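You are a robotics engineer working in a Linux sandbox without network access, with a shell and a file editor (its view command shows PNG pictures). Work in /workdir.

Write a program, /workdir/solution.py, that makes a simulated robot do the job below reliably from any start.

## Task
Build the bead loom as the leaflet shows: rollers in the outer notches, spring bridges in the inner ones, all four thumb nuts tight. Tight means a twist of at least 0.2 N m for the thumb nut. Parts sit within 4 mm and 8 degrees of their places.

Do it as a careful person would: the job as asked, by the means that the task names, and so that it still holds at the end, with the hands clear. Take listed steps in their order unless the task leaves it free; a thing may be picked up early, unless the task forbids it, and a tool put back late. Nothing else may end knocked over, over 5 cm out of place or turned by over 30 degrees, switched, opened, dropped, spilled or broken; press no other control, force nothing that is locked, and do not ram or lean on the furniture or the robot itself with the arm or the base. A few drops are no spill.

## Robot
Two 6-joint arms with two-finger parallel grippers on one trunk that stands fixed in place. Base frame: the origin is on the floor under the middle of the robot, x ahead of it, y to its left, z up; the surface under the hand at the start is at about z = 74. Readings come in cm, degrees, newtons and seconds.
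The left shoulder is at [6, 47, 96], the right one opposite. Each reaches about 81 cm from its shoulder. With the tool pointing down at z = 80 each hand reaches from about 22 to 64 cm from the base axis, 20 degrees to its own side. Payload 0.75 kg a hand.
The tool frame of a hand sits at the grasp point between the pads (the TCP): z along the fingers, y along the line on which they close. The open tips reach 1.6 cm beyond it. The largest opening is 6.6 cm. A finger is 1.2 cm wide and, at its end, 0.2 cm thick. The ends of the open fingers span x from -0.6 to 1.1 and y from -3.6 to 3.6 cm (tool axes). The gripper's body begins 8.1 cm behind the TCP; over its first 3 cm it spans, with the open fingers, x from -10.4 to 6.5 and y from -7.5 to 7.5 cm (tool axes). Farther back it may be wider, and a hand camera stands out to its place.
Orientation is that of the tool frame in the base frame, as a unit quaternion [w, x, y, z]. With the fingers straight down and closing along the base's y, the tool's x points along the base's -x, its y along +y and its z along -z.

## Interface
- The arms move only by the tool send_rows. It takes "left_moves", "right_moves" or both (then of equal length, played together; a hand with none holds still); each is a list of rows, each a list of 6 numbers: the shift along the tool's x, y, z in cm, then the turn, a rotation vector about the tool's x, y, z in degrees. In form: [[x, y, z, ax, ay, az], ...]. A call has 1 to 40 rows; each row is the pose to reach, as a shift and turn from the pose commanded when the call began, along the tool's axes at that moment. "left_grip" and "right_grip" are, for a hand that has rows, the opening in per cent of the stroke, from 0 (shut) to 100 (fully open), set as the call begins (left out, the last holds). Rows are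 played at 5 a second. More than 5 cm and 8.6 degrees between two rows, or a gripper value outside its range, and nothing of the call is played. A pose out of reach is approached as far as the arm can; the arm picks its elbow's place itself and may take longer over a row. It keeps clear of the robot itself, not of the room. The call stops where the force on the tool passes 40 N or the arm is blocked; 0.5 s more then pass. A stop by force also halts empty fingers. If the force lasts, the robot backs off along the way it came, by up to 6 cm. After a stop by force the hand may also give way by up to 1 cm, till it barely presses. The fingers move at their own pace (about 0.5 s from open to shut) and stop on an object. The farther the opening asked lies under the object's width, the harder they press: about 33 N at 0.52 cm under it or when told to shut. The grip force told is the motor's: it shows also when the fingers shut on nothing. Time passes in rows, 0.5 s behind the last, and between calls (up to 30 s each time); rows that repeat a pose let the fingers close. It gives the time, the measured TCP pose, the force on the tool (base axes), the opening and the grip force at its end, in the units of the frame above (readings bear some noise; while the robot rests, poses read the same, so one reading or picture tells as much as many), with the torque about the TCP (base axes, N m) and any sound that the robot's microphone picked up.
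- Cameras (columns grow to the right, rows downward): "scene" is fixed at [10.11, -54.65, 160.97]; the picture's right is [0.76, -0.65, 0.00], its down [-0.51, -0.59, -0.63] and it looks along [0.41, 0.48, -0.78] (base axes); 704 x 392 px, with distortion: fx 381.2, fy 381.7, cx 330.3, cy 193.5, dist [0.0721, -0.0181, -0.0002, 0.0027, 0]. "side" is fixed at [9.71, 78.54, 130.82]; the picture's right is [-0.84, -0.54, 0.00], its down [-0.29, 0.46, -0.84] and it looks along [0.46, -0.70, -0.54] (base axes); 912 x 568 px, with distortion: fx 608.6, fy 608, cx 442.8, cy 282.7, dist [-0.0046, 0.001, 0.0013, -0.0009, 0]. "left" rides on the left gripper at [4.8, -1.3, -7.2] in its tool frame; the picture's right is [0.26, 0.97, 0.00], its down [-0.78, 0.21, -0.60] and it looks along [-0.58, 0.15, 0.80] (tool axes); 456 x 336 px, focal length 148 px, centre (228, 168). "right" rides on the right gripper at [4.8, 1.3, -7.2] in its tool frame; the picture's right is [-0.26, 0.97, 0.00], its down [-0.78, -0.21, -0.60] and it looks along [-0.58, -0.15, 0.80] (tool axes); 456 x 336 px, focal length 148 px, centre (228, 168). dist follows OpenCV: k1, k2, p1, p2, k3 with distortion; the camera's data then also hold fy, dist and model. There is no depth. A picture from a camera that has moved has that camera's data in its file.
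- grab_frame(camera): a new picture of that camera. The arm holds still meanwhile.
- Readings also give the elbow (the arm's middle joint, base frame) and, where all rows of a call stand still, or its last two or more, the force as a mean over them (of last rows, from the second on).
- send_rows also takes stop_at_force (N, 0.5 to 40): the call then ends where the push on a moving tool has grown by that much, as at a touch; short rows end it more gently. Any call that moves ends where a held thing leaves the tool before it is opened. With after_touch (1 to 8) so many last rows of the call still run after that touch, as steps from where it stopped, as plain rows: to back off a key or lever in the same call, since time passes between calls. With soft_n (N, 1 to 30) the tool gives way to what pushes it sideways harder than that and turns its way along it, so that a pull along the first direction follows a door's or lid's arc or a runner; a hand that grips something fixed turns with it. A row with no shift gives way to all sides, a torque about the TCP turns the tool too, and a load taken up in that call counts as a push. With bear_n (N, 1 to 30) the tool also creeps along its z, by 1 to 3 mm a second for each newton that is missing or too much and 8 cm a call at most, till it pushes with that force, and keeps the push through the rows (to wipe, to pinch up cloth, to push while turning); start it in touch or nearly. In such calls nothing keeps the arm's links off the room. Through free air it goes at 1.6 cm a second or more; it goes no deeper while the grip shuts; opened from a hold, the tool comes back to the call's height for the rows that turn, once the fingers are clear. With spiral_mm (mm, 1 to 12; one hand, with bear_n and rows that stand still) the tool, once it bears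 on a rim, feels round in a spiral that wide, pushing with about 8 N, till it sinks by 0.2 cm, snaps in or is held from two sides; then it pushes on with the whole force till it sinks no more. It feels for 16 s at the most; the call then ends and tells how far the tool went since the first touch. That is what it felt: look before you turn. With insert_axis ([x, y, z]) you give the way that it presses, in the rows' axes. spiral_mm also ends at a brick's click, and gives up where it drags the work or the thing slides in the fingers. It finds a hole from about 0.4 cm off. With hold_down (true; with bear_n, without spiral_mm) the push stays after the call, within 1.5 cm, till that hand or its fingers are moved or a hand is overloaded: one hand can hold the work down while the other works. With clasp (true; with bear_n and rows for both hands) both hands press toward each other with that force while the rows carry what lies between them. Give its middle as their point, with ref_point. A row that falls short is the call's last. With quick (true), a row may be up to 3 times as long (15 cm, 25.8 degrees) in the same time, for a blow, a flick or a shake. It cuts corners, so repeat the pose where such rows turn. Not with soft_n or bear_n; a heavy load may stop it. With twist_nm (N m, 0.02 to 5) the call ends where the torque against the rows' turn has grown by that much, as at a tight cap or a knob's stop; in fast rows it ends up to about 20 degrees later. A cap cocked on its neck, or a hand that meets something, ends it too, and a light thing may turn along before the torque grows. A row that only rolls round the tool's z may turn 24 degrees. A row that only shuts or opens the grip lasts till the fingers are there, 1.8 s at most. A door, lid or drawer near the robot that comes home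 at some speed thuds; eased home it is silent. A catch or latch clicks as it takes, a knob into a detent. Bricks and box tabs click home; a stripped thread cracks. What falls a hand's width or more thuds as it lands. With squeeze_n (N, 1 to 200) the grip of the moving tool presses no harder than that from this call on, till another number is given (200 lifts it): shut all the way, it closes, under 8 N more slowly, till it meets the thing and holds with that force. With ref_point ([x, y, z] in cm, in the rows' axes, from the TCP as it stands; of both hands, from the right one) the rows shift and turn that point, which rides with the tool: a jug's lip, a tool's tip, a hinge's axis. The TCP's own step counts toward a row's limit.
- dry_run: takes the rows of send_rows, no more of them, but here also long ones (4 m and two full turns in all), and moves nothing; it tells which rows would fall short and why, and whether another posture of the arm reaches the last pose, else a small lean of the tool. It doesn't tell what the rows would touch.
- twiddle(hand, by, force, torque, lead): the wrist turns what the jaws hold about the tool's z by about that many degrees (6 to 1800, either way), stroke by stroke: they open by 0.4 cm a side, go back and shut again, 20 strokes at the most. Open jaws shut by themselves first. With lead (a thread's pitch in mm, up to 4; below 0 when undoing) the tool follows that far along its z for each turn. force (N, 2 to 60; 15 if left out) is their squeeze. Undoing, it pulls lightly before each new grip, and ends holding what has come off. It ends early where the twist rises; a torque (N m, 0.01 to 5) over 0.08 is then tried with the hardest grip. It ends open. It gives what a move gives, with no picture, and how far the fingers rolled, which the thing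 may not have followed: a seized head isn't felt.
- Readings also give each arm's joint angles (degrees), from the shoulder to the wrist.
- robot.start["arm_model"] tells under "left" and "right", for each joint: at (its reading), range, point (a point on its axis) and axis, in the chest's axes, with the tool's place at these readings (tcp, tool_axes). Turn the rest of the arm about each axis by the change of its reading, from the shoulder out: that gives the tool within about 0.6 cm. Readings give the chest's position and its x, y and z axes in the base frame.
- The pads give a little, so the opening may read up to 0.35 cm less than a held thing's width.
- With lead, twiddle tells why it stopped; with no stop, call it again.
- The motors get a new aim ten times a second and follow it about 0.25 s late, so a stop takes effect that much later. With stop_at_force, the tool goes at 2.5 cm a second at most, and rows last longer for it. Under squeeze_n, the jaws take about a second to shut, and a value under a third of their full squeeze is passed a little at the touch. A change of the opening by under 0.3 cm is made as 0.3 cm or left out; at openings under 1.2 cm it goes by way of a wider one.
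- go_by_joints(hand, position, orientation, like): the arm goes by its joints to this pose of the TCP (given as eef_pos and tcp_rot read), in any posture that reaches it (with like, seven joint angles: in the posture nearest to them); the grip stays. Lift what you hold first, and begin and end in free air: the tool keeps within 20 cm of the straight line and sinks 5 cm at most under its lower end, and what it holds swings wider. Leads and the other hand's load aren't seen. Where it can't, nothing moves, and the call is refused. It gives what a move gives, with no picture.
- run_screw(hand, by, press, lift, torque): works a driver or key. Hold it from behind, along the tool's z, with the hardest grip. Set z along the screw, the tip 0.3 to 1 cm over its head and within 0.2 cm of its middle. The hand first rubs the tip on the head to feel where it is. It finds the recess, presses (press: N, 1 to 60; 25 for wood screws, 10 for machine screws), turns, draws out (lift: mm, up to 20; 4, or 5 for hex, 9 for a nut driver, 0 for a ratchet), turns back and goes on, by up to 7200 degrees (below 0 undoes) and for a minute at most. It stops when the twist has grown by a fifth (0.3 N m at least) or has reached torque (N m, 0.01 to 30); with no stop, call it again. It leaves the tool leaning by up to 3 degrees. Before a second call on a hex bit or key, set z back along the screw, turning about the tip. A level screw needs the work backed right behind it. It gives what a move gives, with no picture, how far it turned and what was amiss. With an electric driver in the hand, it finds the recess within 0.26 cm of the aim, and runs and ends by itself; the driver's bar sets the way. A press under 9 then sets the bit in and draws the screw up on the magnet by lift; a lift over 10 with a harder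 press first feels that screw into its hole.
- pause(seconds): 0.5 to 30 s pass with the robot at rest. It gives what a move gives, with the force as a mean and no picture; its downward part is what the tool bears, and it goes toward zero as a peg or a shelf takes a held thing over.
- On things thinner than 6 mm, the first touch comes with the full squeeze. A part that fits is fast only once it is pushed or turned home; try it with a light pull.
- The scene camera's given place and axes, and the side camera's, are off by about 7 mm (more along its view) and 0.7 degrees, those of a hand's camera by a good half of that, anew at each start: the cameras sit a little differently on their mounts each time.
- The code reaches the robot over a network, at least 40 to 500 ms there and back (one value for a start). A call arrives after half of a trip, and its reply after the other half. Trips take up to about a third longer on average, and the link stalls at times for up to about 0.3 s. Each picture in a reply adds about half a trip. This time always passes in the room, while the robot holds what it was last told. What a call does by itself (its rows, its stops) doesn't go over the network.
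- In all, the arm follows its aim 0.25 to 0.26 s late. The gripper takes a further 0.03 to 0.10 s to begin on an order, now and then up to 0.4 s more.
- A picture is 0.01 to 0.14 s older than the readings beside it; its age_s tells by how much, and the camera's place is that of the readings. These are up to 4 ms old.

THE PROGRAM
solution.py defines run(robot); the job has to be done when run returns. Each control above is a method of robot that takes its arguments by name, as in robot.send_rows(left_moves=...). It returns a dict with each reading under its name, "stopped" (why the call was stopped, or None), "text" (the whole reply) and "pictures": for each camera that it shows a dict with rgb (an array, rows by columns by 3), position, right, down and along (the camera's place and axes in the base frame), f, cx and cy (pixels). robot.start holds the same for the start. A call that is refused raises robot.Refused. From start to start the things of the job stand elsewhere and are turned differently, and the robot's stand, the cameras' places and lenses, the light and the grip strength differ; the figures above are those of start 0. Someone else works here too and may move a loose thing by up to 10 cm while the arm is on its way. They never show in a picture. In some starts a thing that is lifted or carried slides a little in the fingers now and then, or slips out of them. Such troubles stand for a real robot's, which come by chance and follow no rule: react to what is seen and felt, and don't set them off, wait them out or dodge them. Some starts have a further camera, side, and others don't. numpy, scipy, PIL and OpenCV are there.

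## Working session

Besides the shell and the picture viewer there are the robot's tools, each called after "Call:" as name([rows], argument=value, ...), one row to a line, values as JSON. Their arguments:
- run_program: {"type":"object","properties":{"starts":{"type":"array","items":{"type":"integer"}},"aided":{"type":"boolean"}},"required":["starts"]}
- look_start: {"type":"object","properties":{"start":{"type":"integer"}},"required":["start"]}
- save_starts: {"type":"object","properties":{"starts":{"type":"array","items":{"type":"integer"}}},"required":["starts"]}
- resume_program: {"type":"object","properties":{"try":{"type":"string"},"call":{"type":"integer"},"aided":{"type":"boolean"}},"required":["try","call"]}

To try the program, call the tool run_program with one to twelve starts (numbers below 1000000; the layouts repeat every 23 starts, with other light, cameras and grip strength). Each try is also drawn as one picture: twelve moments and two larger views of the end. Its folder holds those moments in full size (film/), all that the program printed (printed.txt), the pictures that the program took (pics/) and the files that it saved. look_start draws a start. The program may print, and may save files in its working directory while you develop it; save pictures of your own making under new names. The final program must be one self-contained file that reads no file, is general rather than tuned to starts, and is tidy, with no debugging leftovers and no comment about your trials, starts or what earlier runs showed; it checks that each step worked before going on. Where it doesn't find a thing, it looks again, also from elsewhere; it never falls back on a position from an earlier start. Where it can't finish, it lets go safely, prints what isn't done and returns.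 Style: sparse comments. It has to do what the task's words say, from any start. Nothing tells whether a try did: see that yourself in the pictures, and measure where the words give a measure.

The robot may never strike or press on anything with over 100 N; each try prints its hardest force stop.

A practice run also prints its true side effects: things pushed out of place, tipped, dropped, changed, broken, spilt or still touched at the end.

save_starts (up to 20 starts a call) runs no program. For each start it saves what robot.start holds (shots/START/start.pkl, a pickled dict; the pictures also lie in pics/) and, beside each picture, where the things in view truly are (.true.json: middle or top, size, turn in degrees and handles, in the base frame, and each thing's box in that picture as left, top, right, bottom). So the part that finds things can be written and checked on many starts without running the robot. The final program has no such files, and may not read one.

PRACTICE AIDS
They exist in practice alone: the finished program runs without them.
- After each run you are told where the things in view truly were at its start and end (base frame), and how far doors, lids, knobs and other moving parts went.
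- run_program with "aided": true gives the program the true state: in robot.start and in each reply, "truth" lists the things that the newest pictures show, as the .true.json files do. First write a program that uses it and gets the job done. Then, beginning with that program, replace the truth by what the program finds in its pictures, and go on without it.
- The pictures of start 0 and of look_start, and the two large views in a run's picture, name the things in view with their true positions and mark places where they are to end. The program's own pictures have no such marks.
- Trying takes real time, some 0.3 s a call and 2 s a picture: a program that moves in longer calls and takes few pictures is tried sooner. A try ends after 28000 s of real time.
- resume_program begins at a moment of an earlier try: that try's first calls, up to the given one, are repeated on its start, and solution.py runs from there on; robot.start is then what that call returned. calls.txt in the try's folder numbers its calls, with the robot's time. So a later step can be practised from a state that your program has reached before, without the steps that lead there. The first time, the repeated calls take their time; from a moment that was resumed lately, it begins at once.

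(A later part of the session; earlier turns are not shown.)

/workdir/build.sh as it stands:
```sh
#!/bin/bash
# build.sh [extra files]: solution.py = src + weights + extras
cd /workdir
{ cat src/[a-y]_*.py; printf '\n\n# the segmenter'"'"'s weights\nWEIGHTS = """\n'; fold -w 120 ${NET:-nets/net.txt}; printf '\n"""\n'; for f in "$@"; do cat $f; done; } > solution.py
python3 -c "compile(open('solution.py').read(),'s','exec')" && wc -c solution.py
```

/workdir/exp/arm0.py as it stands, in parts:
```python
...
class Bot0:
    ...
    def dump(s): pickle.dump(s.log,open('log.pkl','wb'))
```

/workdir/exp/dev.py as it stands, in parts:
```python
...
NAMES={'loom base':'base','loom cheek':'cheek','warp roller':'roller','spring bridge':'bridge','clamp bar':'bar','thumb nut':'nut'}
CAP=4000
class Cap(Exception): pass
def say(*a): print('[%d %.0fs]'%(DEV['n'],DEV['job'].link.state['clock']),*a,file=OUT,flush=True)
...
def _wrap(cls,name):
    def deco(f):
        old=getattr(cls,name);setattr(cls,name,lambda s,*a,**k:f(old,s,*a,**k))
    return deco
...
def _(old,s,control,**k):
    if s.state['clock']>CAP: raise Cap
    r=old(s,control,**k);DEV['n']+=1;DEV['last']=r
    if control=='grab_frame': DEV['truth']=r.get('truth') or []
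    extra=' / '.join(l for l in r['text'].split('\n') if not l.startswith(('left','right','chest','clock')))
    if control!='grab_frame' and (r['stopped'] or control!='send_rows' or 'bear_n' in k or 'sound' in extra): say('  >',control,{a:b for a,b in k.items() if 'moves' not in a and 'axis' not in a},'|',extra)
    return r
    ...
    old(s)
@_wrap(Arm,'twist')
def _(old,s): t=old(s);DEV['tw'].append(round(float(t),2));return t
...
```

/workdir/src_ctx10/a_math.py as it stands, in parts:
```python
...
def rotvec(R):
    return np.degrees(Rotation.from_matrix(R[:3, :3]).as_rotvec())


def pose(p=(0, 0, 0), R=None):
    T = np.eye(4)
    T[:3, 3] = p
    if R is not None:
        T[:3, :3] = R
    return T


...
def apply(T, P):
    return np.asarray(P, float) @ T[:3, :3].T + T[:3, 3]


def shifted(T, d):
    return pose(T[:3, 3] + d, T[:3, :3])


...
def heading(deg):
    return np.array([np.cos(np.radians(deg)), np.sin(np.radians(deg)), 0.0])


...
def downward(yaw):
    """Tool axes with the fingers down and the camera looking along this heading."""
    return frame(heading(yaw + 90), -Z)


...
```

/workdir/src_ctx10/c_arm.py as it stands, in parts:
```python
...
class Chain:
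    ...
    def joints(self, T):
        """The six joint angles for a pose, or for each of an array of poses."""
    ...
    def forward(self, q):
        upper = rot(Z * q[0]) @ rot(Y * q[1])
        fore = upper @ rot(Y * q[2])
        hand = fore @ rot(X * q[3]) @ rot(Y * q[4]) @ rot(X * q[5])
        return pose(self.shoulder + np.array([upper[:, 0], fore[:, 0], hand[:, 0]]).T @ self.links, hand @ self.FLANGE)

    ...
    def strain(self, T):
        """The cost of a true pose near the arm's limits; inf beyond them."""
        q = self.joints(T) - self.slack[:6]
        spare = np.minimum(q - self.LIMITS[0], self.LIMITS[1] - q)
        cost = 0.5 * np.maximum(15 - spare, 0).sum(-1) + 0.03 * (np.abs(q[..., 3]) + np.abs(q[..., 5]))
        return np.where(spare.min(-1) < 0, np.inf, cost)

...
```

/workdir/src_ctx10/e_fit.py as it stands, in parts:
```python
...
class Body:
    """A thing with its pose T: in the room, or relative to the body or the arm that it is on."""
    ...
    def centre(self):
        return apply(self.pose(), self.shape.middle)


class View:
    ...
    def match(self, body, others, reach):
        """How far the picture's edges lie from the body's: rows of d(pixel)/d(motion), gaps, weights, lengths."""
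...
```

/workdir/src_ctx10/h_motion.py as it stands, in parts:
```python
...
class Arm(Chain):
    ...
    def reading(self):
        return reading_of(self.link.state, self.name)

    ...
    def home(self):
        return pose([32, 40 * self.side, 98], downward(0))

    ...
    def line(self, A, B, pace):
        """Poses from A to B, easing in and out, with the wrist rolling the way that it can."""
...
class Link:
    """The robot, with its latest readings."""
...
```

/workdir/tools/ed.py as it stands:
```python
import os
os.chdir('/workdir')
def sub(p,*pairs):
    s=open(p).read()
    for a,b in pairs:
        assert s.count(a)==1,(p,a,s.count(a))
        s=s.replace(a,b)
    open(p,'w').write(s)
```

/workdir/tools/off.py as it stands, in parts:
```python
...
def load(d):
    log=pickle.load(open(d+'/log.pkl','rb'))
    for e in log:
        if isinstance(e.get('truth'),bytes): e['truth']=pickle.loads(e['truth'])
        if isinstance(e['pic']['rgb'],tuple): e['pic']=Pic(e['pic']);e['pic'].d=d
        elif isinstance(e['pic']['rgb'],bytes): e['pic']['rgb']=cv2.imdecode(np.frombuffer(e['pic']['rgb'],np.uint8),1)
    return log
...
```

View /workdir/view/a.png

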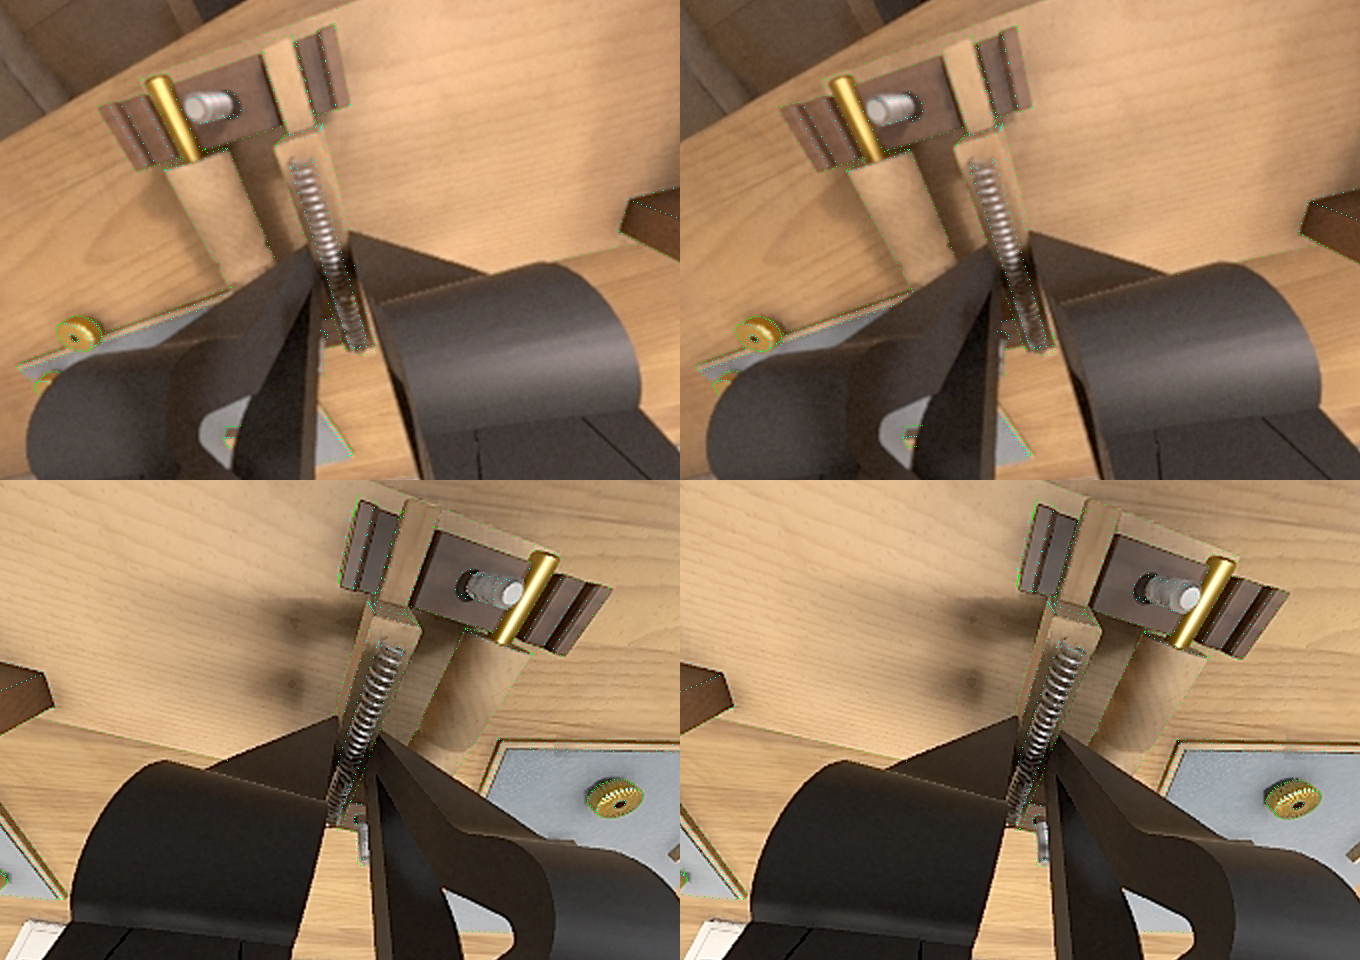

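```bash
cd /workdir/tools && cat > th.py <<'E'
"""th.py run n0 n1: held part, believed vs true, in base axes"""
from off import *
log=load('../runs/'+sys.argv[1]);N={'cheek':'loom cheek','roller':'warp roller','bridge':'spring bridge','bar':'clamp bar','nut':'thumb nut'}
for e in log:
    if int(sys.argv[2])<=e['n']<=int(sys.argv[3]) and e.get('bodies'):
        h=[Body(k,T) for k,T,s in e['bodies'] if s=='held'];b=[t for t in e['truth'] if t['name']=='loom base']
        if not h: continue
        h=h[0];B0=e['bodies'][0][1];c=[t for t in e['truth'] if t['name']==N[h.kind]]
        if not b or not c: continue
        B=pose([*b[0]['centre'][:2],TABLE],rot(Z*b[0]['yaw']));B=B@pose(R=rot(Z*(180*(B[:3,0]@B0[:3,0]<0))));w=apply(inv(B0),h.centre())
        t=min(c,key=lambda t:np.linalg.norm(apply(inv(B),t['centre'])-w))
        print(e['n'],h.kind,'believed',w.round(2),'true',apply(inv(B),t['centre']).round(2),'tilt',t['tilt'],'in hand',apply(inv(e['tool']),h.centre()).round(2))
E
python3 th.py 022_start133 290 460; python3 th.py 022_start116 500 550;  python3 th.py 022_start130 290 340; awk '$1>="[288" && $1<"[313" && length($1)==4' ../runs/022_start133/dev.txt | cut -c1-170
```

```text
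295 bridge believed [-33.27   5.53   4.93] true [-32.84   5.99   5.2 ] tilt 0 in hand [0.37 0.03 1.72]
297 bridge believed [-7.8   0.32  9.61] true [-7.76  0.26  9.8 ] tilt 0 in hand [0.37 0.03 1.72]
299 bridge believed [-8.19 -0.06  8.23] true [-8.1  -0.11  8.4 ] tilt 0 in hand [0.37 0.03 1.72]
307 bridge believed [-8.08  0.2   7.41] true [-7.94  0.12  7.6 ] tilt 5 in hand [0.37 0.03 1.72]
310 bridge believed [-8.04  0.36  7.49] true [-7.96  0.22  7.6 ] tilt 5 in hand [0.33 0.03 1.64]
312 bridge believed [-8.04  0.38  7.82] true [-7.96  0.22  7.9 ] tilt 5 in hand [0.33 0.03 1.64]
314 bridge believed [-8.05  0.    8.23] true [-7.99 -0.19  8.3 ] tilt 4 in hand [0.33 0.03 1.64]
320 bridge believed [-8.08  0.04  7.51] true [-7.91 -0.07  7.6 ] tilt 5 in hand [0.33 0.03 1.64]
323 bridge believed [-8.05  0.22  7.5 ] true [-7.94  0.12  7.6 ] tilt 5 in hand [0.33 0.03 1.64]
325 bridge believed [-8.02  0.21  8.21] true [-7.92  0.02  8.3 ] tilt 5 in hand [0.33 0.03 1.64]
327 bridge believed [-8.04 -0.12  8.52] true [-7.97 -0.29  8.6 ] tilt 5 in hand [0.33 0.03 1.64]
331 bridge believed [-8.11 -0.05  7.51] true [-7.99 -0.19  7.6 ] tilt 5 in hand [0.33 0.03 1.64]
334 bridge believed [-8.03  0.11  7.49] true [-7.92  0.02  7.6 ] tilt 5 in hand [0.33 0.03 1.64]
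336 bridge believed [-8.03  0.22  7.92] true [-7.92  0.02  8.  ] tilt 5 in hand [0.33 0.03 1.64]
338 bridge believed [-8.03  0.07  8.21] true [-7.91 -0.07  8.3 ] tilt 5 in hand [0.33 0.03 1.64]
343 bridge believed [-8.01  0.23  7.49] true [-7.94  0.12  7.6 ] tilt 5 in hand [0.33 0.03 1.64]
346 bridge believed [-8.01  0.26  7.48] true [-7.84  0.14  7.6 ] tilt 5 in hand [0.33 0.03 1.64]
348 bridge believed [-8.01  0.2   8.04] true [-7.92  0.02  8.2 ] tilt 5 in hand [0.33 0.03 1.64]
351 bridge believed [-32.63   6.12   4.94] true [-32.61   5.83   5.1 ] tilt 6 in hand [0.33 0.03 1.64]
409 bridge believed [-33.33   5.73   4.81] true [-32.84   5.99   5.1 ] tilt 1 in hand [0.37 0.04 1.7 ]
411 bridge believed [-7.7   0.02  9.93] true [-7.61 -0.02 10.1 ] tilt 1 in hand [0.37 0.04 1.7 ]
413 bridge believed [-8.15  0.02  8.17] true [-8.02  0.01  8.4 ] tilt 0 in hand [0.37 0.04 1.7 ]
421 bridge believed [-8.12  0.02  7.49] true [-8.02  0.01  7.6 ] tilt 5 in hand [0.34 0.03 1.57]
424 bridge believed [-8.1   0.07  7.45] true [-7.92  0.02  7.6 ] tilt 5 in hand [0.34 0.03 1.57]
426 bridge believed [-8.2  -0.04  7.85] true [-8.09 -0.21  8.  ] tilt 5 in hand [0.33 0.02 1.53]
428 bridge believed [-8.23 -0.01  8.32] true [-8.1  -0.11  8.4 ] tilt 4 in hand [0.33 0.02 1.53]
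432 bridge believed [-8.08  0.13  7.49] true [-7.92  0.02  7.6 ] tilt 5 in hand [0.33 0.02 1.53]
435 bridge believed [-8.07  0.24  7.48] true [-7.94  0.12  7.6 ] tilt 5 in hand [0.33 0.02 1.53]
437 bridge believed [-8.07  0.28  7.94] true [-7.94  0.12  8.  ] tilt 5 in hand [0.31 0.02 1.5 ]
439 bridge believed [-8.12 -0.    8.41] true [-7.99 -0.19  8.5 ] tilt 5 in hand [0.31 0.02 1.5 ]
443 bridge believed [-8.05  0.03  7.51] true [-7.91 -0.07  7.6 ] tilt 5 in hand [0.31 0.02 1.5 ]
446 bridge believed [-8.03  0.11  7.5 ] true [-7.92  0.02  7.6 ] tilt 5 in hand [0.31 0.02 1.5 ]
448 bridge believed [-8.09  0.09  7.95] true [-8.01 -0.09  8.1 ] tilt 5 in hand [0.31 0.02 1.5 ]
450 bridge believed [-7.89 -0.03  8.39] true [-7.77 -0.25  8.5 ] tilt 5 in hand [0.31 0.02 1.5 ]
455 bridge believed [-7.91  0.08  7.76] true [-7.73  0.06  8.  ] tilt 0 in hand [0.38 0.04 1.57]
456 bridge believed [-7.91  0.08  7.76] true [-7.73  0.06  8.  ] tilt 0 in hand [0.38 0.04 1.57]
459 bridge believed [-32.65   6.11   4.89] true [-32.62   5.92   5.1 ] tilt 1 in hand [0.42 0.04 1.56]
509 bridge believed [-27.71 -13.86   4.94] true [-27.72 -13.67   5.2 ] tilt 1 in hand [ 0.16 -0.02  1.65]
511 bridge believed [-8.28  0.15  9.63] true [-8.26  0.14  9.7 ] tilt 0 in hand [ 0.16 -0.02  1.65]
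513 bridge believed [-8.24 -0.03  8.2 ] true [-8.14 -0.05  8.3 ] tilt 1 in hand [ 0.16 -0.02  1.65]
518 bridge believed [-8.02 -0.05  7.82] true [-7.93 -0.13  7.9 ] tilt 0 in hand [ 0.16 -0.02  1.65]
519 bridge believed [-8.02 -0.05  7.81] true [-7.93 -0.13  7.9 ] tilt 0 in hand [ 0.16 -0.02  1.65]
521 bridge believed [-8.14  0.05  8.08] true [-8.04 -0.04  8.2 ] tilt 1 in hand [ 0.16 -0.02  1.65]
526 bridge believed [-8.03 -0.03  7.81] true [-7.93 -0.13  7.9 ] tilt 1 in hand [ 0.16 -0.02  1.65]
527 bridge believed [-8.03 -0.04  7.81] true [-7.93 -0.13  7.9 ] tilt 1 in hand [ 0.16 -0.02  1.65]
529 bridge believed [-8.1  -0.1   8.41] true [-8.03 -0.14  8.5 ] tilt 1 in hand [ 0.16 -0.02  1.65]
537 bridge believed [-8.08 -0.15  7.69] true [-8.02 -0.24  7.8 ] tilt 3 in hand [ 0.16 -0.02  1.65]
538 bridge believed [-8.08 -0.15  7.69] true [-8.02 -0.24  7.8 ] tilt 3 in hand [ 0.16 -0.02  1.65]
540 bridge believed [-8.09  0.06  8.17] true [-8.04 -0.04  8.3 ] tilt 2 in hand [ 0.16 -0.02  1.65]
548 bridge believed [-8.06  0.01  7.81] true [-7.94 -0.03  7.9 ] tilt 1 in hand [ 0.16 -0.02  1.65]
549 bridge believed [-8.06  0.01  7.81] true [-7.94 -0.03  7.9 ] tilt 1 in hand [ 0.16 -0.02  1.65]
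300 bridge believed [-32.97  -6.34   4.97] true [-32.79  -6.37   5.2 ] tilt 1 in hand [ 0.25 -0.02  1.75]
302 bridge believed [-8.09 -0.11  9.44] true [-8.   -0.14  9.6 ] tilt 0 in hand [ 0.25 -0.02  1.75]
304 bridge believed [-8.12  0.09  8.38] true [-8.    0.06  8.6 ] tilt 0 in hand [ 0.25 -0.02  1.75]
311 bridge believed [-8.06 -0.09  7.73] true [-8.   -0.14  7.9 ] tilt 1 in hand [ 0.25 -0.02  1.75]
312 bridge believed [-8.06 -0.09  7.73] true [-8.   -0.14  7.9 ] tilt 1 in hand [ 0.25 -0.02  1.75]
314 bridge believed [-8.16  0.03  8.09] true [-8.1  -0.04  8.3 ] tilt 1 in hand [ 0.25 -0.02  1.75]
319 bridge believed [-7.99 -0.09  7.77] true [-7.9  -0.14  8.  ] tilt 1 in hand [ 0.25 -0.02  1.75]
320 bridge believed [-7.99 -0.09  7.76] true [-7.9  -0.14  8.  ] tilt 1 in hand [ 0.25 -0.02  1.75]
322 bridge believed [-8.05 -0.04  8.27] true [-8.   -0.14  8.5 ] tilt 1 in hand [ 0.25 -0.02  1.75]
328 bridge believed [-8.07 -0.18  7.74] true [-8.   -0.24  7.9 ] tilt 1 in hand [ 0.25 -0.02  1.75]
329 bridge believed [-8.07 -0.18  7.74] true [-8.   -0.24  7.9 ] tilt 1 in hand [ 0.25 -0.02  1.75]
331 bridge believed [-8.11  0.04  8.12] true [-8.   -0.04  8.3 ] tilt 1 in hand [ 0.25 -0.02  1.75]
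336 bridge believed [-7.93 -0.03  7.76] true [-7.8  -0.14  8.  ] tilt 1 in hand [ 0.25 -0.02  1.75]
337 bridge believed [-7.93 -0.03  7.76] true [-7.8  -0.14  8.  ] tilt 1 in hand [ 0.25 -0.02  1.75]
340 bridge believed [-45.68   7.31   4.18] true [-45.63   7.1    4.4 ] tilt 1 in hand [ 0.25 -0.02  1.75]
[289 528s] inspect bridge [49.76 36.39 76.31] up [-0.02 -0.    1.  ] moved [0.11 1.82] fix [ 0.06 -0.03 -0.1  -0.28  0.14  0.13]
[289 528s] take left bridge tilt 1 cost 0 w 1.2 q [-13. -43.  82.  -1.  51. -17.]
[295 534s]   held [-0.06  0.03  0.27  0.08 -0.53  0.2 ] support [134. 159.] fill 0.97 open 1.09
[297 540s]     misfit [ 0.3   0.32  2.55  0.61  0.25 -1.37] F [0.3, -0.8, 0.3]
[304 548s]     misfit [ 0.04  0.05  0.66  0.07 -0.26 -0.05] F [-0.2, 0.7, 6.1]
[305 550s]     misfit [ 0.04  0.2   0.39  0.42 -0.34 -0.05] F [1.3, 0.0, 5.8]
[306 552s]     misfit [ 0.08  0.3   0.34  0.76 -0.31 -0.05] F [1.0, 1.5, 15.2]
[307 552s]     misfit [ 0.02  0.2   0.35  1.01 -0.51  0.03] F [1.0, 1.5, 15.2]
[309 556s]     misfit [ 0.08  0.27  0.32  0.75 -0.3   0.49] F [-1.3, 2.2, 12.6]
[310 556s]   held [-0.04 -0.   -0.08 -0.43  0.97  0.12] support [136. 178.] fill 0.98 open 1.09
[310 556s]     misfit [ 0.06  0.36  0.43 -0.39  0.08  0.25] F [-1.3, 2.2, 12.6]
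[312 558s]     misfit [ 0.06  0.38  0.76 -0.72  0.27  0.18] F [0.3, -0.1, -3.5]
```

```bash
cd /workdir/tools && cat > istat.py <<'E'
import sys,re,glob,collections
R=collections.defaultdict(list)
for d in sorted(sum([glob.glob('../runs/'+a+'*') for a in sys.argv[1:]],[])):
    n0=None
    for l in open(d+'/dev.txt'):
        m=re.match(r'\[(\d+) ',l)
        if not m: continue
        n=int(m[1])
        if '] take ' in l: kind=l.split()[4];n0=None
        if 'misfit' in l and n0 is None: n0=n
        if n0 and ('] SEATED' in l or '] UNSEATED' in l or 'TROUBLE' in l): R[kind].append(str(n-n0)+('' if '] SEATED' in l else '!'));n0=None
for k,v in R.items(): print(k,' '.join(v))
E
python3 istat.py 022; python3 istat.py 018; grep -h "SEATED bridge\|SEATED roller" ../runs/0{17,18,22}_*/dev.txt | sed 's/.*SEATED //; s/truth (array(\[//; s/\]).*//; s/[][,]/ /g' | awk '{k=$1" "$2; n[k]++; x[k]+=$4; y[k]+=$5; z[k]+=$6} END{for(k in n) print k,n[k],x[k]/n[k],y[k]/n[k],z[k]/n[k]}'
```

```text
cheek 19 18 16 18 17 19 17 19 17 14 17 16 15 19 17 18 14 14 15 14 19 14 17 15 18 15 19 15 15 18 18 15 15 19 14 14 18 16 22 15 17 17 17 18 16 19 14
roller 14 17 15 17 14 14 15 15 18 19 14 14 16 14 15 15 14 14 15 14 15 17
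bridge 20 38! 34 20 12 12 37 16 13 16 13 35! 36 23 12 12 15 20 51! 45! 13 20 12 20 12 16
bar 19 19 17 19 19 21 20 39 21 20 24 17 20 23 18 21 21 18 17 25 17 17 20 24 18 27 19 18 20 17 21 19 20 15 18 18 18 19 19 24 17 20 19 17
nut 12 12 13 14 12 15 13 17 16 12 12 15 16 14 15 14 14 12 14 14 16 14 16 15 13 13 15 13 16 12 17 13 16 17 16 15 14 13 18 12 16 13
cheek 20 17 17 14 15 15 14 18 18 16 20 16 15 15 16 16 15 15 42 14 14 15 17 17 17 23 18 18 17 16 17 15 14 34 14 15 14 13! 17 16
roller 14 14 15 17 14 18 17 15 15 14 14 18 17 14 16 14 16 18
bridge 22 16 26 14 16 12 15 13 13 14 15 15 12 13 15 13 12
bar 24 18 28! 19 19 18 18 28 18 19 34 42! 18 20 17 19 18 15 23! 15 23 38 18 22 18 34! 38! 17 22 43! 17 27 20 18 20 23 21
nut 13 18 16 13 14 15 16! 18 15 14 16 13 14 12 12 18 15 15 13 13 16 15 15 15 12! 18 14 13 15 15 12 14 13
roller -11.9 24 0.05625 -0.0420833 0.0483333
bridge 8.1 23 -0.00304348 -0.0156522 0.0617391
bridge -8.1 22 0.0181818 -0.0404545 0.04
roller 11.9 24 -0.0566667 0.0345833 0.04
```

```bash
cd /workdir
cat tools/resume.py | cut -c1-200; cd tools && python3 - <<'E'
from ed import *
sub('exp/dev.py',("(r['stopped'] or control!='send_rows' or 'bear_n' in k or 'sound' in extra)","(r['stopped'] or control!='send_rows' or extra and not(extra.startswith('stops so') and '/' not in extra))"),
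("@_wrap(Arm,'twist')","""@_wrap(Arm,'arrive')
def _(old,s,origin,command,free):
    old(s,origin,command,free);d,a=gap(s.forward(command),s.reading())
    if d>2.5 or a>5 and free: say('   LAG',s.name,round(d,1),round(a,1),'cmd',command.round(),'now',s.joints(s.reading()).round(),'sag',s.sag.round(1))
@_wrap(Arm,'twist')"""))
E
cd .. && python3 tools/resume.py 022_start136 831 && sed 's/^CAP=4000/CAP=1470/' exp/dev.py > exp/dev_cap.py && ./build.sh exp/resume.py exp/dev_cap.py; cat nets/label22.log | tail -3
```

```text
"""resume.py run n : writes exp/resume.py"""
import pickle,sys,base64
c=pickle.load(open('/workdir/runs/'+sys.argv[1]+'/check.pkl','rb'));n=int(sys.argv[2])
open('/workdir/exp/resume.py','w').write('\nRESUME=(%d,%r)\n'%(n,base64.b85encode(c[n]).decode()))
350297 solution.py
../runs/022_start117 254 245 [('mb nut', 61, 38, 75, 0.65), ('mp bar', 41, -21, 75, 0.81), ('bridge', 40, -8, 82, 0.69), ('mb nut', 61, 39, 75, 0.58)]
../runs/022_start116 341 263 []
```

Call:
resume_program(try="022_start136", call=831, aided=true)

```text
start 136: the program ran to its end; ended at 1470 s after 36 calls; force stops 0; side effects: none; picture: runs/023_start136/film.png
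truly, at the start (base frame, cm): loom base middle [43.8, -5.9, 78.4], turned 62.0 degrees; warp roller middle [34.0, 28.8, 75.9], turned 87.0 degrees; spring bridge middle [40.6, 25.2, 76.3], turned -88.0 degrees; loom cheek middle [53.3, 17.9, 77.5], turned -88.0 degrees; clamp bar middle [47.6, 17.7, 75.3], turned -88.0 degrees; loom cheek middle [52.9, 32.2, 77.5], turned -54.0 degrees; clamp bar middle [40.4, 20.4, 75.3], turned -11.0 degrees; warp roller middle [39.5, -43.0, 75.9], turned -90.0 degrees; spring bridge middle [39.5, -38.0, 76.3], turned -90.0 degrees; loom cheek middle [52.0, -30.3, 77.5], turned -90.0 degrees; clamp bar middle [46.3, -30.3, 75.3], turned -90.0 degrees; loom cheek middle [61.6, -43.0, 76.7], turned -133.0 degrees; clamp bar middle [40.8, -30.3, 75.3], turned -90.0 degrees; thumb nut middle [32.4, 15.5, 75.2], turned 150.0 degrees; thumb nut middle [43.6, 30.1, 75.5], turned 122.0 degrees; thumb nut middle [34.6, -25.7, 75.5], turned -141.0 degrees
truly, at the end (base frame, cm): loom base middle [34.4, -4.6, 78.4], turned 83.0 degrees; warp roller middle [35.9, 7.2, 80.0], turned 84.0 degrees; spring bridge middle [35.3, 3.6, 81.1], turned -97.0 degrees; loom cheek middle [40.4, 4.9, 78.2], turned -97.0 degrees; clamp bar middle [40.3, 4.9, 81.0], turned -97.0 degrees; loom cheek middle [30.9, 5.9, 78.2], turned -97.0 degrees; clamp bar middle [30.9, 5.9, 81.0], turned -96.0 degrees; warp roller middle [33.0, -16.3, 80.0], turned -97.0 degrees; spring bridge middle [33.5, -12.7, 81.1], turned -97.0 degrees; loom cheek middle [38.0, -15.1, 78.2], turned -97.0 degrees; clamp bar middle [38.0, -15.1, 81.0], turned -96.0 degrees; loom cheek middle [28.5, -13.9, 78.2], turned -97.0 degrees; clamp bar middle [28.5, -13.9, 81.0], turned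 -97.0 degrees; thumb nut middle [32.4, 15.5, 75.2], turned 151.0 degrees; thumb nut middle [30.8, 5.9, 82.9], turned 58.0 degrees; thumb nut middle [38.0, -15.0, 82.3], turned 171.0 degrees
Again: the fingers do not get down
CAP
seated ccccrrbbbbbbnn-n cpu 8 ['156924']
```

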